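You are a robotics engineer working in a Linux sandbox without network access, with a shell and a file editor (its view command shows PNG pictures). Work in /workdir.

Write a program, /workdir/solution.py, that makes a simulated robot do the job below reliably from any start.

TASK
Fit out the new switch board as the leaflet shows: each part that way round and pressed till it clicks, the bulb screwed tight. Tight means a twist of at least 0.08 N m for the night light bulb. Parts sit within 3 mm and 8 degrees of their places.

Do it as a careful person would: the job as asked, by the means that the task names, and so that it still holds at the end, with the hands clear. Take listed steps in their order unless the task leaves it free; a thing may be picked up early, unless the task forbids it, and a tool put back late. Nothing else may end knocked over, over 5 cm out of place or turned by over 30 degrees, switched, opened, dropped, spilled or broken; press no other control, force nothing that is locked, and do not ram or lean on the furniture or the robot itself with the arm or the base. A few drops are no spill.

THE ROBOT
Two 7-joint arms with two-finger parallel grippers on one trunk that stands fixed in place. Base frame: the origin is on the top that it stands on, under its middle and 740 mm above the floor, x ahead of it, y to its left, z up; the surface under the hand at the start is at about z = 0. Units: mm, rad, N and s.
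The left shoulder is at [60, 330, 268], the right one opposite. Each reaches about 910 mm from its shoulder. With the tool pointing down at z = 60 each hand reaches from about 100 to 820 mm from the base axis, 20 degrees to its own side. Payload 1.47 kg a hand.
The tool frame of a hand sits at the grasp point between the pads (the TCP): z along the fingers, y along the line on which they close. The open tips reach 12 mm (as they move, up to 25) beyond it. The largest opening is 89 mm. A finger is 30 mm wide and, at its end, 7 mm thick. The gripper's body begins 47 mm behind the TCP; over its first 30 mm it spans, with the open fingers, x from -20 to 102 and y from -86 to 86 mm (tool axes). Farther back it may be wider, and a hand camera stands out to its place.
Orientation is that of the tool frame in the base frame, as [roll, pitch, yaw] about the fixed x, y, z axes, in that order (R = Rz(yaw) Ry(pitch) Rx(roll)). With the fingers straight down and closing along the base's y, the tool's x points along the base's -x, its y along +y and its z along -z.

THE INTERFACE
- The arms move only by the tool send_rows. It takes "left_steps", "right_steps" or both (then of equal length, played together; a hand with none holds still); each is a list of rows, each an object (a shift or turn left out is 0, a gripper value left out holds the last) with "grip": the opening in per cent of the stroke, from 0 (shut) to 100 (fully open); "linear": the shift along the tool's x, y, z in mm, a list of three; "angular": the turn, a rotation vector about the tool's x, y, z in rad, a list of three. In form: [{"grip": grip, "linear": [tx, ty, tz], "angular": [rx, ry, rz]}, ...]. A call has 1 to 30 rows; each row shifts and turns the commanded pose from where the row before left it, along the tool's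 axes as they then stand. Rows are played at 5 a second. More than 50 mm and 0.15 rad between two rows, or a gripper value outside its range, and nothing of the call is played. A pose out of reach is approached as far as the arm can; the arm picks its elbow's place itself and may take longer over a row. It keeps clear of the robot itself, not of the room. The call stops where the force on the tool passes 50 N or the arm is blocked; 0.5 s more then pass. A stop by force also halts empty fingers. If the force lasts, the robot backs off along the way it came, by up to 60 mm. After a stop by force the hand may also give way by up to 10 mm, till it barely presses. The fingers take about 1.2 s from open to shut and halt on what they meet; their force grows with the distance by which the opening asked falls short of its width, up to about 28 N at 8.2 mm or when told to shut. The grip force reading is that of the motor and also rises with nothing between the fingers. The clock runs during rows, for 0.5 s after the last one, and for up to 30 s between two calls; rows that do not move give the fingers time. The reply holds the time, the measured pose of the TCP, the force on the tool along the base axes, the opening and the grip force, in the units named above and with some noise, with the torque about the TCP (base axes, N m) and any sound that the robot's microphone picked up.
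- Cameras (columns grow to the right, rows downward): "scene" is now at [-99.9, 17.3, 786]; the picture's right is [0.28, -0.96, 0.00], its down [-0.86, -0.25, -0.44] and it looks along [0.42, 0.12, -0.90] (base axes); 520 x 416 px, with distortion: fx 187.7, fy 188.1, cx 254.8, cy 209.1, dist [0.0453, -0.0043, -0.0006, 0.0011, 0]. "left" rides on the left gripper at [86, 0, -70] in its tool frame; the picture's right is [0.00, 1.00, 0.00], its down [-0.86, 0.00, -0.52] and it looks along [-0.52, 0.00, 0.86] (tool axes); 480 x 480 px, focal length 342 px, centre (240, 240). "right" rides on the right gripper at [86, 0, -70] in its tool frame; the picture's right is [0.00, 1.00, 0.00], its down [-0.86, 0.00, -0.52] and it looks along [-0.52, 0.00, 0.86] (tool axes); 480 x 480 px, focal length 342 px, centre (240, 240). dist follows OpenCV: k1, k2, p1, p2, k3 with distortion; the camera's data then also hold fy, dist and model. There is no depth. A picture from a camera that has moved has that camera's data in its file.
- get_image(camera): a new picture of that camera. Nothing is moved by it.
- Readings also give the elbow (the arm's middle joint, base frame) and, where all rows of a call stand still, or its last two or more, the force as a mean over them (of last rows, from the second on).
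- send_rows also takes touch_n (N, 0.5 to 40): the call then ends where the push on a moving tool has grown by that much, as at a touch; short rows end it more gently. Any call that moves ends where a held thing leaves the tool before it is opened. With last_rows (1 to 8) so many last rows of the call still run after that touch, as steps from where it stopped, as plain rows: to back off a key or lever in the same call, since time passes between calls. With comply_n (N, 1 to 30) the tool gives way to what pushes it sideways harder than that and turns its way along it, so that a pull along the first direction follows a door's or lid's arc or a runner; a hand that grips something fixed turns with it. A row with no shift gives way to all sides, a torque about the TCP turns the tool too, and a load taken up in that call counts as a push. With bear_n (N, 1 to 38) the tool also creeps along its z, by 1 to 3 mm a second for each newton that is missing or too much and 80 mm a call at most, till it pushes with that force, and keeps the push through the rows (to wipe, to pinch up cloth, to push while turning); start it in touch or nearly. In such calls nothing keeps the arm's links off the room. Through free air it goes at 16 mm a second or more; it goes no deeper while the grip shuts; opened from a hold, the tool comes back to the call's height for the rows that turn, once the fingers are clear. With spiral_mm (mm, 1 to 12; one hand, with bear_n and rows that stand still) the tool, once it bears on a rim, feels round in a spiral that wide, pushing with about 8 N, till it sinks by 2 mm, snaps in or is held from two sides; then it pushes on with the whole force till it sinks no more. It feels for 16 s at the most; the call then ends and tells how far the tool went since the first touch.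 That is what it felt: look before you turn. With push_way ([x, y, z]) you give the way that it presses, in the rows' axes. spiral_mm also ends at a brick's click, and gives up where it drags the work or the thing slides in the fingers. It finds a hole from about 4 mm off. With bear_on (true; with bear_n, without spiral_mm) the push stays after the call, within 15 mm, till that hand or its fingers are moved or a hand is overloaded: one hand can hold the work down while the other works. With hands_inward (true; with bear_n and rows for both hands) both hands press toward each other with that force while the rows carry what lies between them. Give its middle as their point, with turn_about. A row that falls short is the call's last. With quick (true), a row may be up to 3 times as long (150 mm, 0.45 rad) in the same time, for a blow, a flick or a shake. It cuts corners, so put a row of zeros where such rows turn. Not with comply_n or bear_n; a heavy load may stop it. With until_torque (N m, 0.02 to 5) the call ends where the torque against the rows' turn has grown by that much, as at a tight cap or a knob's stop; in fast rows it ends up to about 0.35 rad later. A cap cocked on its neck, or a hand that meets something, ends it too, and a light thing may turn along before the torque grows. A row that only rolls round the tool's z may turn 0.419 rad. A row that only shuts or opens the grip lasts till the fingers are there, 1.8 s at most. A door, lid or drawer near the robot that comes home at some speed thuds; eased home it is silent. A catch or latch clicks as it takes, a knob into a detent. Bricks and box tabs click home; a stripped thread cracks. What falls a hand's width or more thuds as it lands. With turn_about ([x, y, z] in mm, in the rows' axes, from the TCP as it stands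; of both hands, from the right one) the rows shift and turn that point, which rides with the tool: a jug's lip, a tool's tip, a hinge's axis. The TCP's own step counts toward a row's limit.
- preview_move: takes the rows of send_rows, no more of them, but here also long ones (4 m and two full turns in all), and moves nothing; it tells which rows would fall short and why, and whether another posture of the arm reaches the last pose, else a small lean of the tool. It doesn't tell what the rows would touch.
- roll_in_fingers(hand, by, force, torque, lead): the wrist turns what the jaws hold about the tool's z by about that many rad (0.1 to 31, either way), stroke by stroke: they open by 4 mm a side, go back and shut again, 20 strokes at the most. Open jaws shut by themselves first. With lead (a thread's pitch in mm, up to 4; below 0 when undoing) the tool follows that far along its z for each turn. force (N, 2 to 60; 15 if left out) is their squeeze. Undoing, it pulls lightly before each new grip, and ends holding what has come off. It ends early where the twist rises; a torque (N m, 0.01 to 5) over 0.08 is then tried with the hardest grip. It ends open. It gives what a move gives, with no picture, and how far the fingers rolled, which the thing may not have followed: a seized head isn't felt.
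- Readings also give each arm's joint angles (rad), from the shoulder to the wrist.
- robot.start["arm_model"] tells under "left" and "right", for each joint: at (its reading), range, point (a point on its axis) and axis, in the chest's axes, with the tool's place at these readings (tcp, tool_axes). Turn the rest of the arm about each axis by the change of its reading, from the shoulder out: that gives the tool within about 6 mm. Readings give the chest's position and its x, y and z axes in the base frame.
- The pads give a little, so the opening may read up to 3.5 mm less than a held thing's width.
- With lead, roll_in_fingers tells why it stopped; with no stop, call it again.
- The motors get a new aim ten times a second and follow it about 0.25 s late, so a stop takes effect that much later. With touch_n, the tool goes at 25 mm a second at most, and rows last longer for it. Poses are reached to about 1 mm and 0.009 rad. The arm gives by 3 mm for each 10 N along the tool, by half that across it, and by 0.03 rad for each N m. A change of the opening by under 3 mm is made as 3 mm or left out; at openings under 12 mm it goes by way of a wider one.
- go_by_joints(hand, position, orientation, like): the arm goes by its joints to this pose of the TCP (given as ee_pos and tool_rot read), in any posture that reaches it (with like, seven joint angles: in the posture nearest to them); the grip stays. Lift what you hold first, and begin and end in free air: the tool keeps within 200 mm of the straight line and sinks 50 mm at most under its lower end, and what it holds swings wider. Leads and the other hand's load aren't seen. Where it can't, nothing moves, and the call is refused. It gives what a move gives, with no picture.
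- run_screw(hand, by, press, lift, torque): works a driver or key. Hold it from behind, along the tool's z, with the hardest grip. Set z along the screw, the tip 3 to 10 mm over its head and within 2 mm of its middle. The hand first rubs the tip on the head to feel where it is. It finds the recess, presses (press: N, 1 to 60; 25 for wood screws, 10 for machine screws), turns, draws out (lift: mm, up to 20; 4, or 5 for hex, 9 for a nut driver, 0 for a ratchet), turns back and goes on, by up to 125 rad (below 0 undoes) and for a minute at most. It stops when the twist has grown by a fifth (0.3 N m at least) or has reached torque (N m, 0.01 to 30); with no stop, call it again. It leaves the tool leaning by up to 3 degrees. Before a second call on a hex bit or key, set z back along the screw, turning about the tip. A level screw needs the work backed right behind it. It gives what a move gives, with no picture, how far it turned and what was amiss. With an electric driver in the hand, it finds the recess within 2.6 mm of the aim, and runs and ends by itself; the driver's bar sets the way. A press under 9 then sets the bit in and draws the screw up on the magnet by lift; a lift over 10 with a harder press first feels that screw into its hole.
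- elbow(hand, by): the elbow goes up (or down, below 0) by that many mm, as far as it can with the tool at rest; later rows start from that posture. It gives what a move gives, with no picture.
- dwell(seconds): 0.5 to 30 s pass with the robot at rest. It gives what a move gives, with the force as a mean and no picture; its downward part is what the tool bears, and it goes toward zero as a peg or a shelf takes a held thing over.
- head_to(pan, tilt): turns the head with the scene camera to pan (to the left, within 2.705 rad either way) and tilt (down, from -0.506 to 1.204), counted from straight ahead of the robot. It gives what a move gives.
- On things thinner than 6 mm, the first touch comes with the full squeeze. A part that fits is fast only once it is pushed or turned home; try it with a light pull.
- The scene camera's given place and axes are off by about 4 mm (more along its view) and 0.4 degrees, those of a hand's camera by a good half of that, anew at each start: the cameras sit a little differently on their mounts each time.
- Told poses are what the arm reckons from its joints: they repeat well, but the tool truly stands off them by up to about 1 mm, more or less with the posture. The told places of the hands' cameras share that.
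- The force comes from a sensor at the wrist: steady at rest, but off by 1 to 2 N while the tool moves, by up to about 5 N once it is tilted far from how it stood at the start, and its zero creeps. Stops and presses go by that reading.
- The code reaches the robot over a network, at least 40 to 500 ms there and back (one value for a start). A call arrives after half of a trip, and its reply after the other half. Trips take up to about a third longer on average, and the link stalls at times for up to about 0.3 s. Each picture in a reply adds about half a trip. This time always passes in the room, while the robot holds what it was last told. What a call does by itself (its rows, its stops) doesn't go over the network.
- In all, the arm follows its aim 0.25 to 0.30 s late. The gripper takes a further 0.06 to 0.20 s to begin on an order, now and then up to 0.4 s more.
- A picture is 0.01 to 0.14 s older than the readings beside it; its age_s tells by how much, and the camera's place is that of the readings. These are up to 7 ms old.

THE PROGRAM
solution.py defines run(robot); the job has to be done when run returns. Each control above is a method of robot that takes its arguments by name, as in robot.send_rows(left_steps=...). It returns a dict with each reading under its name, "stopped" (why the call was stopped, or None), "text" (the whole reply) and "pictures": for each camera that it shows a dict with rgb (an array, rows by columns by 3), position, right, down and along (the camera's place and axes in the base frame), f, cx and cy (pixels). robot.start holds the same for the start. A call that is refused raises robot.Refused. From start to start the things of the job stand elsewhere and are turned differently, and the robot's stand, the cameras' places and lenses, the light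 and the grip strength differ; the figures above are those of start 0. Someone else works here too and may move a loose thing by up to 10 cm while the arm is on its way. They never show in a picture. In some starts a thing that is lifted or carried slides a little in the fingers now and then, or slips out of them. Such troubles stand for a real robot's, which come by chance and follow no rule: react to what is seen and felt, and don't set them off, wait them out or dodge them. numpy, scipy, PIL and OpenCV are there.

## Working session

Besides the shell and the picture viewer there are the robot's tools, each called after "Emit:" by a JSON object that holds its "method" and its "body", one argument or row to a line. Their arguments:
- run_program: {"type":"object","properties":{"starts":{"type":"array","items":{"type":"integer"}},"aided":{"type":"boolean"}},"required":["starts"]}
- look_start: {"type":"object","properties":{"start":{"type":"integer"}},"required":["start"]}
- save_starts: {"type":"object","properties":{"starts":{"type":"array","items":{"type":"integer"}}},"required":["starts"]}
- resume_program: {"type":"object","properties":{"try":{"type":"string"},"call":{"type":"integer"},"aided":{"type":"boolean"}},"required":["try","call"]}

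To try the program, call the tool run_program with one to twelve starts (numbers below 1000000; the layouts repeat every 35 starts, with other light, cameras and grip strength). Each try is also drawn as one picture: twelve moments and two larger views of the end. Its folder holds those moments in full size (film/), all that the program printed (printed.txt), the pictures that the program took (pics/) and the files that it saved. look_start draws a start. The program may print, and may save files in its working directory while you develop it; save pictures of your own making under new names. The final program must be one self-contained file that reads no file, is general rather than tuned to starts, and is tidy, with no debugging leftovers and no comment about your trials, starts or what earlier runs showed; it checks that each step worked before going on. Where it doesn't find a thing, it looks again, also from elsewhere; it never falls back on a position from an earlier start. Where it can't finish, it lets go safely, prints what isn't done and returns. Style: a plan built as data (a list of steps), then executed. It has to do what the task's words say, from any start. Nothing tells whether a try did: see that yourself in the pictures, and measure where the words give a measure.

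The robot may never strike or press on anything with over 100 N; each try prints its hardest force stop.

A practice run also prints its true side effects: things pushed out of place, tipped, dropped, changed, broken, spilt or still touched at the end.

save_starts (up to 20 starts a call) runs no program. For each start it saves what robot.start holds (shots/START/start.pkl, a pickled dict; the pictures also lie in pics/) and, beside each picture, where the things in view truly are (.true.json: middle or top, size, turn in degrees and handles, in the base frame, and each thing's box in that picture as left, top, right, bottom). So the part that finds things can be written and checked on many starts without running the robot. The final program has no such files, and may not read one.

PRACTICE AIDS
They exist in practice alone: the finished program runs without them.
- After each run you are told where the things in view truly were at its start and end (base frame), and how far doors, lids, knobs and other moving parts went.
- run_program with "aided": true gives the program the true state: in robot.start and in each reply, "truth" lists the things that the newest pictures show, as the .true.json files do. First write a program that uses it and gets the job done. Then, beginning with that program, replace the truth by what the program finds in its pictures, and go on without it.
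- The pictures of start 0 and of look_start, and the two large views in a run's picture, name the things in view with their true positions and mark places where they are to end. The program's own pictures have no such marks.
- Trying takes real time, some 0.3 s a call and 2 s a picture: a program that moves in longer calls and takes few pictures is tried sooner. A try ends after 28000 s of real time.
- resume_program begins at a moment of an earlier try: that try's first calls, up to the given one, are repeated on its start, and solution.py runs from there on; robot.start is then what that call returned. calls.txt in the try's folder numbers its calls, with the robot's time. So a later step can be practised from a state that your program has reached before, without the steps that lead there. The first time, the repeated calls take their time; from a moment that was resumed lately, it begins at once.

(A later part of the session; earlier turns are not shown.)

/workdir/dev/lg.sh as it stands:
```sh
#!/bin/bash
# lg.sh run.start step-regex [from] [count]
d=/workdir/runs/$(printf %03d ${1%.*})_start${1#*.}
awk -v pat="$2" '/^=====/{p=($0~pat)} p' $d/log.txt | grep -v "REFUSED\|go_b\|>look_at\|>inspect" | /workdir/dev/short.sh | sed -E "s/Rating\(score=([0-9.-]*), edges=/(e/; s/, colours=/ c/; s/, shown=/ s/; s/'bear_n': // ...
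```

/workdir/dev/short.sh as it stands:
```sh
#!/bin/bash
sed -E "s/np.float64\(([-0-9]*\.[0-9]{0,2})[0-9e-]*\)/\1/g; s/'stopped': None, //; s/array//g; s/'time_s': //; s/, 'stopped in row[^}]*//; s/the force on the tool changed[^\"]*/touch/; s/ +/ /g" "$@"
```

Emit:
{"method": "run_program", "body": {
  "starts": [17,2,6,7,8,11,12,14,15,16,18,26],
  "aided": true
}}

```text
start 17: the program ran to its end; ended at 815 s after 432 calls; force stops 0; side effects: none; picture: runs/018_start17/film.png
truly, at the start (base frame, mm): small circuit breaker middle [70.0, -103.0, 17.0], turned -93.0 degrees; fuse carrier middle [105.0, 170.0, 10.0], turned -13.0 degrees; fuse carrier middle [258.0, -35.0, 10.0], turned -45.0 degrees; switch module middle [416.0, -101.0, 12.0], turned 74.0 degrees; switch module middle [307.0, 73.0, 12.0], turned -109.0 degrees; socket module middle [279.0, -372.0, 15.0], turned -34.0 degrees; fan speed module middle [252.0, -477.0, 21.0], turned -46.0 degrees; face frame middle [491.0, -497.0, 8.0], turned 102.0 degrees; fan speed knob middle [318.0, -433.0, 9.0], turned -81.0 degrees; night light bulb middle [324.0, -48.0, 12.0], turned 92.0 degrees; switch board leaflet middle [609.0, -58.0, 133.0], turned -51.0 degrees; parts block middle [183.0, 40.0, 12.0], turned -43.0 degrees
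truly, at the end (base frame, mm): 
fit the face frame: the right arm was stopped: stopped (right hand): the held thing left the tool; the commanded pose is now the measured one
backing off: the face frame has slipped out of the fingers
The switch board is fitted out.

start 2: the program ran to its end; ended at 761 s after 324 calls; force stops 0; side effects: none; picture: runs/018_start2/film.png
truly, at the start (base frame, mm): small circuit breaker middle [518.0, 144.0, 17.0], turned -107.0 degrees; fuse carrier middle [479.0, 470.0, 10.0], turned -61.0 degrees; fuse carrier middle [654.0, 261.0, 10.0], turned 58.0 degrees; switch module middle [585.0, 183.0, 12.0], turned 34.0 degrees; switch module middle [506.0, 369.0, 12.0], turned 65.0 degrees; socket module middle [76.0, -162.0, 15.0], turned -92.0 degrees; fan speed module middle [162.0, 17.0, 21.0], turned 8.0 degrees; face frame middle [268.0, -36.0, 8.0], turned -154.0 degrees; fan speed knob middle [95.0, 52.0, 9.0], turned -141.0 degrees; night light bulb middle [422.0, 400.0, 12.0], turned 76.0 degrees; switch board leaflet middle [626.0, -6.0, 133.0], turned -128.0 degrees; parts block middle [630.0, 337.0, 12.0], turned -131.0 degrees
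truly, at the end (base frame, mm): small circuit breaker middle [462.0, 228.0, 34.0], turned -135.0 degrees; fuse carrier middle [390.0, 156.0, 41.0], turned -135.0 degrees; fuse carrier middle [423.0, 189.0, 41.0], turned -135.0 degrees; switch module middle [373.0, 253.0, 27.0], turned -135.0 degrees; switch module middle [403.0, 283.0, 27.0], turned -135.0 degrees; socket module middle [334.0, 214.0, 25.0], turned -135.0 degrees; fan speed module middle [288.0, 168.0, 31.0], turned -135.0 degrees; face frame middle [343.0, 223.0, 30.0], turned -135.0 degrees; fan speed knob middle [288.0, 168.0, 49.0], turned -134.0 degrees; night light bulb middle [344.0, 111.0, 54.0], turned 69.0 degrees; switch board leaflet middle [626.0, -6.0, 133.0], turned -128.0 degrees; parts block middle [630.0, 337.0, 12.0], turned -131.0 degrees
The switch board is fitted out.

start 6: the program ran to its end; ended at 838 s after 392 calls; force stops 0; side effects: none; picture: runs/018_start6/film.png
truly, at the start (base frame, mm): small circuit breaker middle [647.0, 545.0, 17.0], turned 163.0 degrees; fuse carrier middle [418.0, 419.0, 10.0], turned -163.0 degrees; fuse carrier middle [716.0, 397.0, 10.0], turned -105.0 degrees; switch module middle [502.0, 97.0, 12.0], turned -90.0 degrees; switch module middle [571.0, 447.0, 12.0], turned -135.0 degrees; socket module middle [180.0, 125.0, 15.0], turned -103.0 degrees; fan speed module middle [214.0, 220.0, 21.0], turned 0.0 degrees; face frame middle [243.0, -202.0, 8.0], turned 118.0 degrees; fan speed knob middle [453.0, 29.0, 9.0], turned -143.0 degrees; night light bulb middle [516.0, 177.0, 12.0], turned 23.0 degrees; switch board leaflet middle [590.0, -45.0, 133.0], turned -139.0 degrees; parts block middle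 [622.0, 325.0, 12.0], turned -135.0 degrees
truly, at the end (base frame, mm): small circuit breaker middle [462.0, 228.0, 34.0], turned -135.0 degrees; fuse carrier middle [390.0, 156.0, 41.0], turned -135.0 degrees; fuse carrier middle [423.0, 190.0, 42.0], turned 45.0 degrees; switch module middle [373.0, 253.0, 28.0], turned -135.0 degrees; switch module middle [403.0, 283.0, 27.0], turned -136.0 degrees; socket module middle [334.0, 214.0, 25.0], turned -135.0 degrees; fan speed module middle [288.0, 168.0, 31.0], turned -135.0 degrees; face frame middle [343.0, 223.0, 30.0], turned -135.0 degrees; fan speed knob middle [288.0, 168.0, 49.0], turned -135.0 degrees; night light bulb middle [344.0, 111.0, 54.0], turned -117.0 degrees; switch board leaflet middle [590.0, -45.0, 133.0], turned -139.0 degrees; parts block middle [622.0, 325.0, 12.0], turned -135.0 degrees
The switch board is fitted out.

start 7: the program ran to its end; ended at 1078 s after 491 calls; force stops 0; side effects: none; picture: runs/018_start7/film.png
truly, at the start (base frame, mm): small circuit breaker middle [175.0, 322.0, 17.0], turned -5.0 degrees; fuse carrier middle [595.0, 285.0, 10.0], turned -151.0 degrees; fuse carrier middle [386.0, 127.0, 10.0], turned 122.0 degrees; switch module middle [251.0, -54.0, 12.0], turned -94.0 degrees; switch module middle [479.0, 382.0, 12.0], turned 98.0 degrees; socket module middle [-52.0, 225.0, 15.0], turned 138.0 degrees; fan speed module middle [338.0, 41.0, 21.0], turned 101.0 degrees; face frame middle [-80.0, -198.0, 8.0], turned -12.0 degrees; fan speed knob middle [154.0, -159.0, 9.0], turned 156.0 degrees; night light bulb middle [309.0, 264.0, 12.0], turned 98.0 degrees; switch board leaflet middle [521.0, -4.0, 133.0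], turned -130.0 degrees; parts block middle [489.0, 256.0, 12.0], turned -143.0 degrees
truly, at the end (base frame, mm): small circuit breaker middle [320.0, 158.0, 34.0], turned -135.0 degrees; fuse carrier middle [248.0, 85.0, 41.0], turned -135.0 degrees; fuse carrier middle [282.0, 119.0, 41.0], turned 45.0 degrees; switch module middle [262.0, 212.0, 27.0], turned -135.0 degrees; switch module middle [232.0, 182.0, 27.0], turned -135.0 degrees; socket module middle [193.0, 143.0, 26.0], turned -135.0 degrees; fan speed module middle [146.0, 97.0, 31.0], turned -135.0 degrees; face frame middle [477.0, 472.0, 8.0], turned 93.0 degrees; fan speed knob middle [146.0, 97.0, 49.0], turned -137.0 degrees; night light bulb middle [203.0, 40.0, 54.0], turned 13.0 degrees; switch board leaflet middle [521.0, -4.0, 133.0], turned -130.0 degrees; parts block middle [489.0, 256.0, 12.0], turned -143.0 degrees
fit the face frame: there is no clear way for the right arm
fit the face frame: there is no clear way for the right arm
fit the face frame: the left arm was stopped: stopped (left hand): the held thing left the tool; the commanded pose is now the measured one
backing off: the face frame has slipped out of the fingers
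fit the face frame: the left arm was stopped: stopped (left hand): the held thing left the tool; the commanded pose is now the measured one
backing off: the face frame has slipped out of the fingers
FAILED fit the face frame
The switch board is fitted out.

start 8: the program ran to its end; ended at 1315 s after 979 calls; force stops 0; side effects: none; picture: runs/018_start8/film.png
truly, at the start (base frame, mm): small circuit breaker middle [530.0, 491.0, 17.0], turned 163.0 degrees; fuse carrier middle [624.0, 352.0, 10.0], turned 14.0 degrees; fuse carrier middle [534.0, 119.0, 10.0], turned -56.0 degrees; switch module middle [448.0, 341.0, 12.0], turned -32.0 degrees; switch module middle [326.0, -11.0, 12.0], turned -38.0 degrees; socket module middle [143.0, -110.0, 15.0], turned 123.0 degrees; fan speed module middle [269.0, -92.0, 21.0], turned 102.0 degrees; face frame middle [-58.0, -175.0, 8.0], turned -91.0 degrees; fan speed knob middle [210.0, -159.0, 9.0], turned 12.0 degrees; night light bulb middle [485.0, 439.0, 12.0], turned 100.0 degrees; switch board leaflet middle [495.0, -157.0, 133.0], turned -133.0 degrees; parts block middle [552.0, 255.0, 12.0], turned -135.0 degrees
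truly, at the end (base frame, mm): small circuit breaker middle [391.0, 158.0, 34.0], turned -135.0 degrees; fuse carrier middle [353.0, 119.0, 41.0], turned 45.0 degrees; fuse carrier middle [319.0, 85.0, 41.0], turned -135.0 degrees; switch module middle [332.0, 212.0, 27.0], turned -135.0 degrees; switch module middle [303.0, 182.0, 27.0], turned -135.0 degrees; socket module middle [264.0, 144.0, 25.0], turned 45.0 degrees; fan speed module middle [217.0, 97.0, 31.0], turned -135.0 degrees; face frame middle [163.0, -253.0, 8.0], turned 154.0 degrees; fan speed knob middle [380.0, -430.0, 13.0], turned -161.0 degrees; night light bulb middle [485.0, 439.0, 12.0], turned 100.0 degrees
fit the left fuse carrier: the fingers did not close squarely on the fuse carrier
fit the face frame: the left arm was stopped: stopped (left hand): the held thing left the tool; the commanded pose is now the measured one
backing off: the face frame has slipped out of the fingers
fit the face frame: there is no clear way for the left arm
fit the face frame: there is no clear way for the left arm
fit the face frame: there is no clear way for the left arm
FAILED fit the face frame
TimeoutError()

start 11: the program ran to its end; ended at 668 s after 369 calls; force stops 0; side effects: none; picture: runs/018_start11/film.png
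truly, at the start (base frame, mm): small circuit breaker middle [550.0, 194.0, 17.0], turned -127.0 degrees; fuse carrier middle [586.0, 507.0, 10.0], turned 55.0 degrees; fuse carrier middle [418.0, 419.0, 10.0], turned 89.0 degrees; switch module middle [504.0, 430.0, 12.0], turned 61.0 degrees; switch module middle [674.0, 290.0, 12.0], turned -137.0 degrees; socket module middle [109.0, 245.0, 15.0], turned -54.0 degrees; fan speed module middle [79.0, -69.0, 21.0], turned -117.0 degrees; face frame middle [224.0, 9.0, 8.0], turned 10.0 degrees; fan speed knob middle [172.0, 131.0, 9.0], turned -178.0 degrees; night light bulb middle [444.0, 172.0, 12.0], turned -177.0 degrees; switch board leaflet middle [562.0, -33.0, 133.0], turned -138.0 degrees; parts block middle [587.0, 361.0, 12.0], turned -135.0 degrees
truly, at the end (base frame, mm): small circuit breaker middle [426.0, 264.0, 34.0], turned -135.0 degrees; fuse carrier middle [355.0, 191.0, 41.0], turned -135.0 degrees; fuse carrier middle [388.0, 225.0, 41.0], turned 45.0 degrees; switch module middle [367.0, 318.0, 28.0], turned -135.0 degrees; switch module middle [338.0, 288.0, 27.0], turned -135.0 degrees; socket module middle [299.0, 250.0, 26.0], turned 45.0 degrees; fan speed module middle [252.0, 203.0, 31.0], turned -135.0 degrees; face frame middle [308.0, 258.0, 30.0], turned -135.0 degrees; fan speed knob middle [252.0, 202.0, 50.0], turned -137.0 degrees; night light bulb middle [309.0, 146.0, 54.0], turned 94.0 degrees; parts block middle [587.0, 361.0, 12.0], turned -135.0 degrees; switch board leaflet middle [562.0, -33.0, 133.0], turned -138.0 degrees
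The switch board is fitted out.

start 12: the program ran to its end; ended at 794 s after 456 calls; force stops 0; side effects: none; picture: runs/018_start12/film.png
truly, at the start (base frame, mm): small circuit breaker middle [315.0, 308.0, 17.0], turned -25.0 degrees; fuse carrier middle [669.0, 438.0, 10.0], turned 133.0 degrees; fuse carrier middle [456.0, 61.0, 10.0], turned 36.0 degrees; switch module middle [461.0, 455.0, 12.0], turned -162.0 degrees; switch module middle [276.0, 382.0, 12.0], turned -44.0 degrees; socket module middle [187.0, 54.0, 15.0], turned 88.0 degrees; fan speed module middle [158.0, 222.0, 21.0], turned -125.0 degrees; face frame middle [95.0, -118.0, 8.0], turned -156.0 degrees; fan speed knob middle [401.0, 6.0, 9.0], turned 38.0 degrees; night light bulb middle [587.0, 260.0, 12.0], turned -21.0 degrees; switch board leaflet middle [587.0, -57.0, 133.0], turned -141.0 degrees; parts block middle [662.0, 322.0, 12.0], turned -134.0 degrees
truly, at the end (base frame, mm): small circuit breaker middle [462.0, 228.0, 34.0], turned -135.0 degrees; fuse carrier middle [390.0, 156.0, 41.0], turned -135.0 degrees; fuse carrier middle [423.0, 189.0, 41.0], turned 45.0 degrees; switch module middle [373.0, 253.0, 27.0], turned -135.0 degrees; switch module middle [403.0, 283.0, 27.0], turned -135.0 degrees; socket module middle [334.0, 214.0, 25.0], turned 45.0 degrees; fan speed module middle [288.0, 168.0, 31.0], turned -135.0 degrees; face frame middle [343.0, 223.0, 30.0], turned -135.0 degrees; fan speed knob middle [288.0, 168.0, 49.0], turned -138.0 degrees; night light bulb middle [344.0, 111.0, 54.0], turned -142.0 degrees; switch board leaflet middle [587.0, -57.0, 133.0], turned -141.0 degrees; parts block middle [663.0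, 323.0, 12.0], turned -134.0 degrees
fit the left switch module: the fingers did not close squarely on the switch module
fit the left switch module: the left arm was stopped: stopped (left hand): the held thing left the tool; the commanded pose is now the measured one
backing off: the switch module has slipped out of the fingers
screw in the night light bulb: the night light bulb met something over its seat
The switch board is fitted out.

start 14: the program ran to its end; ended at 812 s after 375 calls; force stops 0; side effects: none; picture: runs/018_start14/film.png
truly, at the start (base frame, mm): small circuit breaker middle [509.0, 565.0, 17.0], turned -132.0 degrees; fuse carrier middle [547.0, 214.0, 10.0], turned -96.0 degrees; fuse carrier middle [436.0, 50.0, 10.0], turned -87.0 degrees; switch module middle [215.0, 352.0, 12.0], turned 166.0 degrees; switch module middle [704.0, 256.0, 12.0], turned 157.0 degrees; socket module middle [162.0, 72.0, 15.0], turned -137.0 degrees; fan speed module middle [129.0, 147.0, 21.0], turned -8.0 degrees; face frame middle [149.0, -117.0, 8.0], turned 37.0 degrees; fan speed knob middle [346.0, -15.0, 9.0], turned -46.0 degrees; night light bulb middle [611.0, 496.0, 12.0], turned 36.0 degrees; switch board leaflet middle [552.0, -95.0, 133.0], turned -128.0 degrees; parts block middle [622.0, 325.0, 12.0], turned -135.0 degrees
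truly, at the end (base frame, mm): small circuit breaker middle [462.0, 228.0, 34.0], turned -135.0 degrees; fuse carrier middle [423.0, 189.0, 41.0], turned 45.0 degrees; fuse carrier middle [390.0, 156.0, 41.0], turned -135.0 degrees; switch module middle [373.0, 253.0, 27.0], turned -135.0 degrees; switch module middle [403.0, 283.0, 27.0], turned -135.0 degrees; socket module middle [334.0, 214.0, 25.0], turned -135.0 degrees; fan speed module middle [288.0, 168.0, 31.0], turned -135.0 degrees; face frame middle [343.0, 223.0, 30.0], turned -135.0 degrees; fan speed knob middle [288.0, 167.0, 49.0], turned -134.0 degrees; night light bulb middle [344.0, 111.0, 54.0], turned -87.0 degrees; switch board leaflet middle [552.0, -95.0, 133.0], turned -128.0 degrees; parts block middle [622.0, 325.0, 12.0], turned -135.0 degrees
fit the face frame: the face frame is not where it was
The switch board is fitted out.

start 15: the program ran to its end; ended at 683 s after 327 calls; force stops 0; side effects: none; picture: runs/018_start15/film.png
truly, at the start (base frame, mm): small circuit breaker middle [444.0, 535.0, 17.0], turned 156.0 degrees; fuse carrier middle [541.0, 493.0, 10.0], turned 26.0 degrees; fuse carrier middle [575.0, 187.0, 10.0], turned -118.0 degrees; switch module middle [587.0, 577.0, 12.0], turned -70.0 degrees; switch module middle [247.0, 262.0, 12.0], turned -164.0 degrees; socket module middle [268.0, 11.0, 15.0], turned 165.0 degrees; fan speed module middle [145.0, 156.0, 21.0], turned -163.0 degrees; face frame middle [296.0, -205.0, 8.0], turned -103.0 degrees; fan speed knob middle [151.0, -165.0, 9.0], turned 153.0 degrees; night light bulb middle [512.0, 153.0, 12.0], turned -117.0 degrees; switch board leaflet middle [643.0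, 23.0, 133.0], turned -137.0 degrees; parts block middle [622.0, 325.0, 12.0], turned -135.0 degrees
truly, at the end (base frame, mm): small circuit breaker middle [462.0, 228.0, 34.0], turned -134.0 degrees; fuse carrier middle [390.0, 156.0, 41.0], turned -135.0 degrees; fuse carrier middle [423.0, 189.0, 41.0], turned 45.0 degrees; switch module middle [403.0, 283.0, 27.0], turned -135.0 degrees; switch module middle [373.0, 253.0, 27.0], turned -135.0 degrees; socket module middle [334.0, 214.0, 25.0], turned -135.0 degrees; fan speed module middle [288.0, 168.0, 31.0], turned -135.0 degrees; face frame middle [343.0, 223.0, 30.0], turned -135.0 degrees; fan speed knob middle [288.0, 168.0, 49.0], turned -136.0 degrees; night light bulb middle [344.0, 111.0, 54.0], turned -95.0 degrees; switch board leaflet middle [643.0, 23.0, 133.0], turned -137.0 degrees; parts block middle [622.0, 325.0, 12.0], turned -135.0 degrees
fit the left switch module: the fingers met something on their way to the switch module
The switch board is fitted out.

start 16: the program ran to its end; ended at 604 s after 341 calls; force stops 0; side effects: none; picture: runs/018_start16/film.png
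truly, at the start (base frame, mm): small circuit breaker middle [205.0, 343.0, 17.0], turned 78.0 degrees; fuse carrier middle [610.0, 445.0, 10.0], turned 100.0 degrees; fuse carrier middle [506.0, 506.0, 10.0], turned 114.0 degrees; switch module middle [462.0, 350.0, 12.0], turned -136.0 degrees; switch module middle [375.0, 490.0, 12.0], turned 33.0 degrees; socket module middle [372.0, 52.0, 15.0], turned -110.0 degrees; fan speed module middle [171.0, 267.0, 21.0], turned -128.0 degrees; face frame middle [193.0, -142.0, 8.0], turned 77.0 degrees; fan speed knob middle [109.0, 187.0, 9.0], turned 142.0 degrees; night light bulb middle [352.0, 412.0, 12.0], turned -150.0 degrees; switch board leaflet middle [575.0, -6.0, 133.0], turned -134.0 degrees; parts block middle [552.0, 325.0, 12.0], turned -135.0 degrees
truly, at the end (base frame, mm): small circuit breaker middle [391.0, 228.0, 34.0], turned -135.0 degrees; fuse carrier middle [319.0, 156.0, 41.0], turned -135.0 degrees; fuse carrier middle [353.0, 189.0, 41.0], turned 45.0 degrees; switch module middle [303.0, 253.0, 27.0], turned -135.0 degrees; switch module middle [332.0, 283.0, 27.0], turned -135.0 degrees; socket module middle [264.0, 214.0, 25.0], turned -135.0 degrees; fan speed module middle [217.0, 168.0, 31.0], turned -135.0 degrees; face frame middle [272.0, 223.0, 30.0], turned -135.0 degrees; fan speed knob middle [217.0, 168.0, 49.0], turned -133.0 degrees; night light bulb middle [274.0, 111.0, 54.0], turned -110.0 degrees; parts block middle [552.0, 325.0, 12.0], turned -135.0 degrees; switch board leaflet middle [575.0, -6.0, 133.0], turned -134.0 degrees
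The switch board is fitted out.

start 18: the program ran to its end; ended at 624 s after 310 calls; force stops 0; side effects: none; picture: runs/018_start18/film.png
truly, at the start (base frame, mm): small circuit breaker middle [507.0, 452.0, 17.0], turned 71.0 degrees; fuse carrier middle [491.0, 117.0, 10.0], turned 15.0 degrees; fuse carrier middle [553.0, 179.0, 10.0], turned 95.0 degrees; switch module middle [779.0, 241.0, 12.0], turned 164.0 degrees; switch module middle [746.0, 376.0, 12.0], turned -159.0 degrees; socket module middle [161.0, 30.0, 15.0], turned 80.0 degrees; fan speed module middle [237.0, 220.0, 21.0], turned -55.0 degrees; face frame middle [220.0, -76.0, 8.0], turned -159.0 degrees; fan speed knob middle [158.0, 188.0, 9.0], turned 64.0 degrees; night light bulb middle [572.0, 383.0, 12.0], turned 158.0 degrees; switch board leaflet middle [585.0, -34.0, 133.0], turned -138.0 degrees; parts block middle [596.0, 289.0, 12.0], turned -140.0 degrees
truly, at the end (base frame, mm): small circuit breaker middle [462.0, 228.0, 34.0], turned -135.0 degrees; fuse carrier middle [423.0, 189.0, 41.0], turned 45.0 degrees; fuse carrier middle [390.0, 156.0, 41.0], turned -135.0 degrees; switch module middle [403.0, 283.0, 27.0], turned -135.0 degrees; switch module middle [373.0, 253.0, 27.0], turned -135.0 degrees; socket module middle [334.0, 214.0, 25.0], turned 45.0 degrees; fan speed module middle [288.0, 168.0, 31.0], turned -135.0 degrees; face frame middle [343.0, 223.0, 30.0], turned -135.0 degrees; fan speed knob middle [288.0, 168.0, 49.0], turned -137.0 degrees; night light bulb middle [344.0, 111.0, 54.0], turned -106.0 degrees; switch board leaflet middle [585.0, -34.0, 133.0], turned -138.0 degrees; parts block middle [596.0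, 289.0, 12.0], turned -140.0 degrees
fit the circuit breaker: the circuit breaker is not where it was
The switch board is fitted out.

start 26: the program ran to its end; ended at 644 s after 324 calls; force stops 0; side effects: none; picture: runs/018_start26/film.png
truly, at the start (base frame, mm): small circuit breaker middle [680.0, 475.0, 17.0], turned 14.0 degrees; fuse carrier middle [369.0, 384.0, 10.0], turned 119.0 degrees; fuse carrier middle [335.0, 210.0, 27.0], turned -158.0 degrees; switch module middle [433.0, 414.0, 12.0], turned 24.0 degrees; switch module middle [508.0, 479.0, 12.0], turned -47.0 degrees; socket module middle [215.0, 247.0, 15.0], turned -2.0 degrees; fan speed module middle [328.0, -31.0, 21.0], turned -158.0 degrees; face frame middle [189.0, -157.0, 8.0], turned -161.0 degrees; fan speed knob middle [161.0, 145.0, 9.0], turned 150.0 degrees; night light bulb middle [706.0, 355.0, 12.0], turned 17.0 degrees; switch board leaflet middle [659.0, 34.0, 133.0], turned -147.0 degrees; parts block middle [606.0, 313.0, 12.0], turned -147.0 degrees
truly, at the end (base frame, mm): small circuit breaker middle [462.0, 228.0, 34.0], turned -135.0 degrees; fuse carrier middle [390.0, 156.0, 41.0], turned -135.0 degrees; fuse carrier middle [423.0, 189.0, 41.0], turned -135.0 degrees; switch module middle [403.0, 283.0, 28.0], turned -135.0 degrees; switch module middle [373.0, 253.0, 27.0], turned -135.0 degrees; socket module middle [334.0, 214.0, 25.0], turned -135.0 degrees; fan speed module middle [288.0, 168.0, 31.0], turned -135.0 degrees; face frame middle [343.0, 223.0, 30.0], turned -135.0 degrees; fan speed knob middle [288.0, 167.0, 49.0], turned -134.0 degrees; night light bulb middle [344.0, 111.0, 54.0], turned -30.0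 degrees; switch board leaflet middle [659.0, 34.0, 133.0], turned -147.0 degrees; parts block middle [605.0, 313.0, 12.0], turned -147.0 degrees
The switch board is fitted out.
```

```bash
cd /workdir/dev && python3 sm.py 18 | grep -E "^#|!!|SPIRAL|shove|SLID|press" | grep -v "check the board" | cut -c1-330
```

```text
# 018_start11
  he socket module 66s p7  [l 9.2 45/45] SLID7.6/10 SLID3.3/6 >press (m0.65 z3.4) touch snap@15 h1.07
  fan speed module 70s p7 R6 [l 11.7 15/15] SLID2.2/4 >press (m0.56 z1.8) snap STOP st@None touch h3.08
  e fan speed knob 37s p5  [l 3.9 0/0] SPIRAL snap STOP st@12 STOP#306(stopped in row 6 (left hand): it sank and bears ag)
  night light bulb 141s p8 R1 [l 4.9 32/60] SLID3.4/0 (m0.91 z-0.2) STOP#346(the twist at the wrist rose to the torque asked fo) (m0.92 z0.1)
# 018_start12
  ft switch module 92s p12 R2 [l 12.4 52/38] !!the fingers did not close squarely on the switch module!! [l 10.1 38/53] STOP#123(stopped (left hand): the held thing left the tool;) !!the held thing left the tool; the commanded pose is now the measured o!! !!the switch module has slipped out of the fingers!! [l 10.1 38/53] SLID1.
  fan speed module 53s p5 R6 [l 5.9 15/15] SLID2.4/3 SLID3.3/1 snap@24
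  e fan speed knob 61s p7 R5 [l 3.1 0/0] >press (m0.86 z-0.6) touch snap@32 h-0.45
  night light bulb 267s p27 R5 >set_aside [l 8.7 2/2] [l 5.5 47/45] SLID1.6/0 [l 5.3 47/45] SPIRAL STOP#356(stopped in row 6 (left hand): it sank and bears ag) SLID11.3/8 touch !!the night light bulb met something over its seat!! SLID16.9/0 touch >set_aside [l 2.1 2/2] [l 5.2 32/60] [l 4.5 32/60] (m0.88 z-0.0) STOP#425(the twist
# 018_start14
  t the face frame 101s p10  [r 4.4 15/15] !!the face frame is not where it was!! >sweep [r 8.7 0/0] >press (m0.87 z1.0) touch snap@32 h0.60
  e fan speed knob 69s p7  [r 2.4 0/0] >press (m0.90 z-0.3) snap@38.0 h-0.14
# 018_start15
  ft switch module 79s p9  [l 22.5 38/52] !!the fingers met something on their way to the switch module!! [l 10.9 38/52] snap@24
  fan speed module 66s p7  [l 4.3 15/15] >press (m0.54 z4.6) touch snap@32 STOP#226(stopped in row 2 (left hand): the held thing left ) h-0.17
  e fan speed knob 54s p7  [l 3.6 0/0] >press (m0.89 z1.0) touch snap@32 h-0.31
# 018_start16
   circuit breaker 53s p5 R4 [l 7.2 60/30] SLID2.7/4 snap@24
  eft fuse carrier 41s p5  [l 6.6 60/30] SLID2.0/2 snap@24
  ght fuse carrier 39s p5  [l 6.7 60/30] SLID3.2/2 snap@24
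  ht switch module 46s p6 R2 [l 3.8 0/0] SLID3.8/0 snap@24
  he socket module 39s p5  [l 3.7 0/0] SLID4.0/0 snap@24
  fan speed module 51s p5 R4 [l 7.1 15/15] SLID1.4/1 snap@24
  e fan speed knob 46s p7  [l 5.4 15/15] >press (m0.94 z2.2) snap@32 h-0.33
  night light bulb 135s p8 R4 [l 5.8 32/60] SLID1.6/0 (m0.92 z-0.1) STOP#318(the twist at the wrist rose to the torque asked fo) (m0.91 z-0.1)
# 018_start17
  eft fuse carrier 48s p5 R1 [r 7.0 52/38] SLID2.5/1 snap@24
  ght fuse carrier 78s p9 R1 >set_aside [r 4.7 0/0] [r 10.4 38/52] SLID3.6/3 [r 9.7 38/52] snap@24
  ft switch module 48s p5 R1 [r 14.2 45/45] SLID1.9/2 snap@30
  he socket module 61s p7  [r 4.2 0/0] >press (m0.67 z3.3) touch snap@24 h-0.13
  t the face frame 102s p11 R8 [r 3.5 0/0] STOP#299(stopped (right hand): the held thing left the tool) !!the held thing left the tool; the commanded pose is now the measured o!! !!the face frame has slipped out of the fingers!! >sweep [r 3.7 0/0] SPIRAL STOP#325(stopped in row 6 (right hand): it sank and bears a) SLID2.6/6 >pre
  e fan speed knob 49s p7  [r 2.9 0/0] >press (m0.89 z-0.5) touch snap@32 h-0.40
# 018_start18
   circuit breaker 67s p9  [l 5.9 38/53] !!the circuit breaker is not where it was!! >sweep [l 6.3 38/53] snap@24
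  ft switch module 49s p5  [l 12.0 52/38] SLID1.9/4 snap@24
  e fan speed knob 55s p7  [l 5.2 0/0] >press (m0.89 z1.6) touch snap@32 h-0.42
# 018_start2
  eft fuse carrier 77s p6  >set_aside >shove [l 9.8 45/45] snap@24
  e fan speed knob 74s p7  [l 8.8 30/30] SLID2.7/2 SPIRAL STOP#266(stopped in row 6 (left hand): it sank and bears ag) >press (m0.91 z1.0) touch snap@24 h-0.06
# 018_start26
  e fan speed knob 59s p7  [l 4.2 0/0] SPIRAL STOP#266(stopped in row 6 (left hand): it sank and bears ag) >press (m0.85 z0.0) touch snap@24 h-0.29
# 018_start6
  eft fuse carrier 83s p9  >set_aside [l 4.5 8/8] [l 6.6 60/30] [l 6.6 60/30] SPIRAL STOP#83(stopped in row 6 (left hand): it sank and bears ag) snap@16
  ft switch module 84s p8 R2 [l 11.7 38/52] >press (m0.65 z5.1) touch snap@24 h0.29
  ht switch module 97s p9 R1 >set_aside [l 2.5 0/0] [l 10.8 38/52] SLID1.4/1 touch [l 11.0 38/52] snap@30
  e fan speed knob 63s p7  [r 2.2 0/0] >press (m0.92 z2.8) snap@32 h-0.69
  night light bulb 187s p12 R1 >set_aside [l 3.6 2/2] [l 7.2 47/45] [l 5.6 32/60] SLID3.6/0 (m0.85 z-0.3) STOP#377(the twist at the wrist rose to the torque asked fo) (m0.91 z0.8)
# 018_start7
  he socket module 65s p5  [l 6.6 30/30] SLID1.8/2 snap@30
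  t the face frame 383s p24  [r 8.2 15/15] !!there is no clear way for the right arm!! touch [r 6.9 15/15] !!there is no clear way for the right arm!! touch >set_aside >shove >set_aside [l 11.7 15/15] [l 5.3 0/0] STOP#357(stopped (left hand): the held thing left the tool;) !!the held thing left the tool; the commanded pose is no
  e fan speed knob 50s p7 R2 [l 3.4 0/0] >press (m0.90 z1.5) snap@24 h-0.21
  night light bulb 158s p8  [l 5.2 32/60] SPIRAL (m0.93 z-0.3) STOP#475(the twist at the wrist rose to the torque asked fo) (m0.91 z0.8)
# 018_start8
  eft fuse carrier 112s p11 R3 >set_aside [l 3.3 8/8] [l 13.2 30/60] [l 12.9 30/60] !!the fingers did not close squarely on the fuse carrier!! [l 14.5 30/60] snap@24
  t the face frame 325s p9 R304 [l 6.8 15/15] STOP#334(stopped (left hand): the held thing left the tool;) !!the held thing left the tool; the commanded pose is now the measured o!! !!the face frame has slipped out of the fingers!! >sweep [l 8.2 15/15] !!there is no clear way for the left arm!! [l 7.5 15/15] !!there is no clear 
  e fan speed knob 419s p56  >sweep >sweep >sweep >sweep >sweep !!Traceback (most recent call last):!! !!TimeoutError!! !!TimeoutError()!!
```

```bash
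cd /workdir && dev/lg.sh 18.7 "frame" 0 400 | grep -v "pic[0-9]* \|<confirm\|<inspect\|>pick\|refit" | cut -c1-200 | head -120
```

```text
===== fit the face frame
 #269 t502 l 1 {'grip': 100} [-157.5 -198. 164.3] F [ 0.4 -0.7 0.1] w 88.8 
 identify 1222 face_frame@[ -80.2 -198. 7.5] up[0.0, 0.0, 1.0] yaw78 m0.84 z1.3 666 face_frame@[ -75.2 -199.1 7.5] up[0.0, 0.0, 1.0] yaw-102 m0.58 z1.3
 <plan_move Move right cost8.2 w56 open70/70 lean15/15 
 #279 t547 r 1 {'grip': 79} [ -85.6 -196.8 92.7] F [ 0. -0.1 0.5] w 70.0 
 #280 t548 r 1 [ -86.1 -196.8 82.2] F [ 0. -0.4 0.6] w 70.0 
 #281 t551 r 2 {'touch_n': 6.0} [ -85.8 -197. 30.3] F [-0.1 0.1 0.3] w 70.0 
 #282 t553 r 1 {'grip': 0} [ -85.6 -197. 30.2] F [ 0.2 -0.8 2.7] w 56.1 
 took [ 0.4 -0.1 -0.3] [-0.2 -0.1 -0.1]deg (e0.73 c0.81 s0.82)
 #284 t554 r 1 {'touch_n': 15} [ -85.7 -196.9 45.4] F [ 0. -0.1 -0.1] w 56.1 
 #285 t555 r 2 [ -86.1 -196.7 92.3] F [ 0.1 -0.3 -0.5] w 56.1 
fit the face frame: there is no clear way for the right arm
 >back_off
 #286 t570 r 3 [ -86.2 -196.9 154.7] F [ 0.2 0. -0.2] w 56.1 cpu13
 >put_down
 agree 0.75 0.75 [-0. 0. -0.] [-0. 0. -0.]deg 1826
 <see_hold [0. 0. 0.] [0. 0. 0.]deg
 #289 t574 r 2 {'touch_n': 6.0} [ -85.6 -197.3 50.4] F [ 0.1 -0.1 -0.2] w 56.1 
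 #290 t576 r 1 {'touch_n': 4} [ -85.8 -196.9 30.3] F [-0.2 -0.5 1. ] w 56.1 STOP stopped in row 1 (right hand): touch
 #291 t578 r 1 {'grip': 79} [ -85.7 -196.9 30.2] F [ 0. -0.4 0.4] w 70.3 
 #292 t579 r 3 [ -85.4 -196.9 92. ] F [ 0.1 -0.3 0.4] w 70.3 
 #294 t582 r 1 {'grip': 100} [-106.2 -198.5 180.6] F [0. 0. 0.2] w 88.8 
 identify 1225 face_frame@[ -80.5 -198.3 6.9] up[0.0, -0.0, 1.0] yaw78 m0.80 z1.3 554 face_frame@[-100. -194. 7.5] up[0.0, 0.0, 1.0] yaw-102 m0.50 z1.3
 identify 2631 face_frame@[ -80.4 -197.9 6.9] up[0.0, -0.0, 1.0] yaw78 m0.82 z1.3 1306 face_frame@[ -80.4 -198.2 6.2] up[0.0, 0.0, 1.0] yaw-102 m0.57 z1.3
 <plan_move Move right cost6.9 w56 open70/70 lean15/15 
 #306 t612 r 1 {'grip': 79} [ -86.3 -196.4 91.4] F [-0.2 -0.1 0.2] w 70.0 
 #307 t613 r 1 [ -86.2 -196.2 81.7] F [ 0.1 -0.2 0.3] w 70.0 
 #308 t616 r 2 {'touch_n': 6.0} [ -86.4 -196.6 29.4] F [ 0.1 -0.1 0.5] w 70.0 
 #309 t618 r 1 {'grip': 0} [ -86.4 -196.6 29.6] F [0.1 0. 0.5] w 56.1 
 took [-0.3 0.2 0.6] [ 0. 0.1 -0. ]deg (e0.70 c0.80 s0.82)
 #311 t619 r 1 {'touch_n': 15} [ -86.3 -197.2 44.5] F [ 0.1 0. -0.3] w 56.1 
 #312 t620 r 2 [ -85.8 -196.7 91.9] F [ 0.1 0.1 -0.4] w 56.1 
fit the face frame: there is no clear way for the right arm
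 >back_off
 #313 t634 r 3 [ -85.9 -196.4 154.6] F [ 0.2 0.1 -0.4] w 56.1 cpu13
 >put_down
 agree 0.76 0.76 [-0. -0. -0.] [-0. 0. -0.]deg 1789
 <see_hold [0. 0. 0.] [0. 0. 0.]deg
 #316 t639 r 2 {'touch_n': 6.0} [ -86.3 -197.1 48.8] F [-0.2 -0.1 -0.2] w 56.1 
 #317 t641 r 1 {'touch_n': 4} [ -85.9 -196.6 29.4] F [-0.2 -0.2 -0.1] w 56.1 STOP stopped in row 1 (right hand): touch
 #318 t642 r 1 {'grip': 79} [ -85.8 -196.6 29.3] F [-0.3 -0.1 0.3] w 70.3 
 #319 t643 r 3 [ -86.4 -196.7 91. ] F [ 0. -0.1 0. ] w 70.3 
 #321 t646 r 1 {'grip': 100} [-106.7 -197.9 180.9] F [ 0.1 -0.3 0.2] w 88.8 
 identify 1215 face_frame@[ -80.3 -198.1 7.1] up[0.0, -0.0, 1.0] yaw78 m0.79 z1.3 484 face_frame@[ -82. -197.8 7.5] up[0.0, 0.0, 1.0] yaw-102 m0.47 z1.3
 identify 2666 face_frame@[ -80.2 -197.8 7.1] up[0.0, -0.0, 1.0] yaw78 m0.83 z1.3 1303 face_frame@[ -80.3 -197.7 7.5] up[0.0, 0.0, 1.0] yaw-102 m0.53 z1.3
 >set_aside face_frame@[ -80.2 -197.8 7.1] up[0.0, -0.0, 1.0] yaw78 m0.83 z1.3
 <set_aside False 
 >shove face_frame@[ -80.2 -197.8 7.1] up[0.0, -0.0, 1.0] yaw78 m0.83 z1.3
 #328 t678 r 1 {'grip': 0} [ -23.7 -141.9 164. ] F [-0.2 -0.2 0.2] w 0.0 cpu17
 #333 t691 r 3 {'touch_n': 6.0} [-154.8 -229.2 28.8] F [-0.1 -0.4 0.3] w 0.0 
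 #334 t695 r 17 {'touch_n': 6.0} [-109.7 -210.3 28.5] F [-0.3 -0.3 0.2] w 0.0 
 #335 t696 r 1 [-114.5 -212.1 28.4] F [0. 0.1 0. ] w 0.0 
 #336 t697 r 3 [-113.4 -211.5 90.3] F [ 0. 0. -0.1] w 0.0 
 #339 t706 r 1 {'grip': 100} [ -51. -163.2 181.5] F [-0.1 -0.3 -0.2] w 88.8 
 <review 
 - circuit_breaker@[ 45.7 -31.1 17. ] up[1.0, 0.0, 0.0] yaw3 m0.67 z0.3
 identify 1101 face_frame@[ -66.5 -178.7 7.5] up[0.0, 0.0, 1.0] yaw72 m0.71 z1.2 288 face_frame@[ -79.2 -174.6 7.5] up[0.0, 0.0, 1.0] yaw-108 m0.36 z1.2
 identify 2281 face_frame@[ -67. -179. 7.5] up[0.0, 0.0, 1.0] yaw72 m0.76 z1.3 917 face_frame@[ -67.1 -178.9 7.5] up[0.0, 0.0, 1.0] yaw-108 m0.46 z1.3
 >set_aside face_frame@[ -67. -179. 7.5] up[0.0, 0.0, 1.0] yaw72 m0.76 z1.3
 <plan_move Move left cost11.7 w56 open70/70 lean15/15 
 <plan_move Move left cost5.3 w56 open70/70 lean0/0 
 #350 t734 l 1 {'grip': 79} [ -72.9 -177. 92.1] F [ 0.4 -0.4 0.1] w 70.0 
 #351 t736 l 1 [ -72.5 -177.1 81.7] F [ 0.4 -0.4 0.3] w 70.0 
 #352 t739 l 2 {'touch_n': 6.0} [ -72.1 -177.6 30.3] F [ 0.3 -0.2 0.7] w 70.0 
 #353 t741 l 1 {'grip': 0} [ -72.1 -177.6 30.3] F [ 0.4 -0.1 1. ] w 56.1 
 took [0.6 0.1 0.8] [ 0.1 0.1 -0.1]deg (e0.67 c0.49 s0.65)
 #355 t742 l 1 {'touch_n': 15} [ -71.7 -177.1 45.5] F [ 0.1 -0.4 -0.2] w 56.1 
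 #356 t743 l 2 [ -72.2 -176.7 92.5] F [ 0.2 -0.2 0.4] w 52.8 
 >put_down
fit the face frame: the left arm was stopped: stopped (left hand): the held thing left the tool; the commanded pose is now the measured one
 >back_off
 #358 t753 l 3 [ -72. -176.9 129.2] F [ 0.3 -0.3 0.5] w 0.0 
backing off: the face frame has slipped out of the fingers
 >sweep [ -66.1 -178.6 0. ]
 #361 t770 l 1 {'grip': 100} [-102.7 -151. 358.6] F [0.1 0. 1.1] w 88.8 
 <notice 
 + face_frame@[ -67.1 -180.7 7.5] up[0.0, 0.0, 1.0] yaw77 m0.88 z0.7
 identify 1483 face_frame@[ -67.4 -181.3 7.5] up[0.0, 0.0, 1.0] yaw77 m0.87 z1.3 674 face_frame@[ -67.4 -181.3 7.5] up[0.0, 0.0, 1.0] yaw-103 m0.53 z1.3
 identify 2925 face_frame@[ -67. -181.5 7.5] up[0.0, 0.0, 1.0] yaw77 m0.87 z1.3 1601 face_frame@[ -67.4 -181.4 7.5] up[0.0, 0.0, 1.0] yaw-103 m0.59 z1.3
 >set_aside face_frame@[ -67. -181.5 7.5] up[0.0, 0.0, 1.0] yaw77 m0.87 z1.3
 <plan_move Move left cost11.3 w56 open70/70 lean15/15 
 <plan_move Move left cost3.7 w56 open70/70 lean0/0 
 #377 t821 l 1 {'grip': 79} [ -73.1 -179.8 92.5] F [ 0.1 -0.5 0.6] w 70.0 
 #378 t822 l 1 [ -73.1 -180.4 81.8] F [ 0.4 -0.4 0.5] w 70.0 
 #379 t824 l 2 {'touch_n': 6.0} [ -72.5 -179.6 30.1] F [ 0.2 -0.3 0.8] w 70.0 
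 #380 t826 l 1 {'grip': 0} [ -72.5 -179.7 30.4] F [ 0.3 -0.3 0.9] w 56.1 
 took [0.2 0.3 0.1] [ 0. -0. -0.1]deg (e0.72 c0.63 s0.83)
 #382 t828 l 1 {'touch_n': 15} [ -73.1 -179.6 44.9] F [ 0.2 -0.2 -0.2] w 56.1 
 #383 t829 l 2 [ -72.7 -180.2 91.7] F [ 0. -0.4 -0.2] w 56.1 
 >put_down
 agree 0.67 0.67 [-0.1 -0. 0. ] [0. 0.1 0. ]deg 1960
 <see_hold [0. 0. 0.] [0. 0. 0.]deg
 #388 t846 l 2 {'touch_n': 6.0} [440.9 491.8 51.1] F [ 0.4 -0.1 0.5] w 56.1 
 #389 t848 l 1 {'touch_n': 4} [441.3 491.4 30. ] F [-0.4 -0.1 2.1] w 56.1 
 #390 t849 l 1 {'grip': 79} [440.9 491.2 29.7] F [ 0.1 -0.1 1.3] w 70.3 
 #391 t850 l 3 [440.7 491.5 92.2] F [ 0.2 -0.1 1.3] w 70.3 
 <set_aside True 
 #393 t853 l 1 {'grip': 100} [438. 470. 180.4] F [ 0.4 -0.3 0.7] w 88.8 
 identify 1428 face_frame@[437.9 495.8 7.5] up[0.0, 0.0, 1.0] yaw-150 m0.85 z1.3 680 face_frame@[438.1 495.5 7.5] up[0.0, 0.0, 1.0] yaw30 m0.54 z1.3
 <plan_move Move left cost3.7 w56 open70/70 lean0/0 
 #397 t857 l 1 {'grip': 79} [438.2 496.5 90. ] F [ 0.6 -0.4 0.7] w 70.0 
 #398 t858 l 1 [437.9 495.4 80. ] F [ 0.3 -0.1 0.9] w 70.0 
 #399 t861 l 2 {'touch_n': 6.0} [438.1 496. 28.3] F [ 0.3 -0.5 0.8] w 70.0 
 #400 t863 l 1 {'grip': 0} [438.1 495.9 28.4] F [ 0.3 -0.6 1.2] w 56.1 
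 took [ 0.1 -0. 0.1] [-0. -0.1 -0.2]deg (e0.67 c0.68 s0.76)
 #402 t864 l 1 {'touch_n': 15} [437.9 495.8 43.2] F [ 0.4 -0.4 0. ] w 56.1 
 #403 t865 l 2 [437.6 495.7 90.3] F [ 0.5 -0.4 -0.1] w 56.1 
fit the face frame: the left arm was stopped: stopped (left hand): the held thing left the tool; the commanded pose is now the measured one
 >back_off
backing off: the face frame has slipped out of the fingers
FAILED fit the face frame
```

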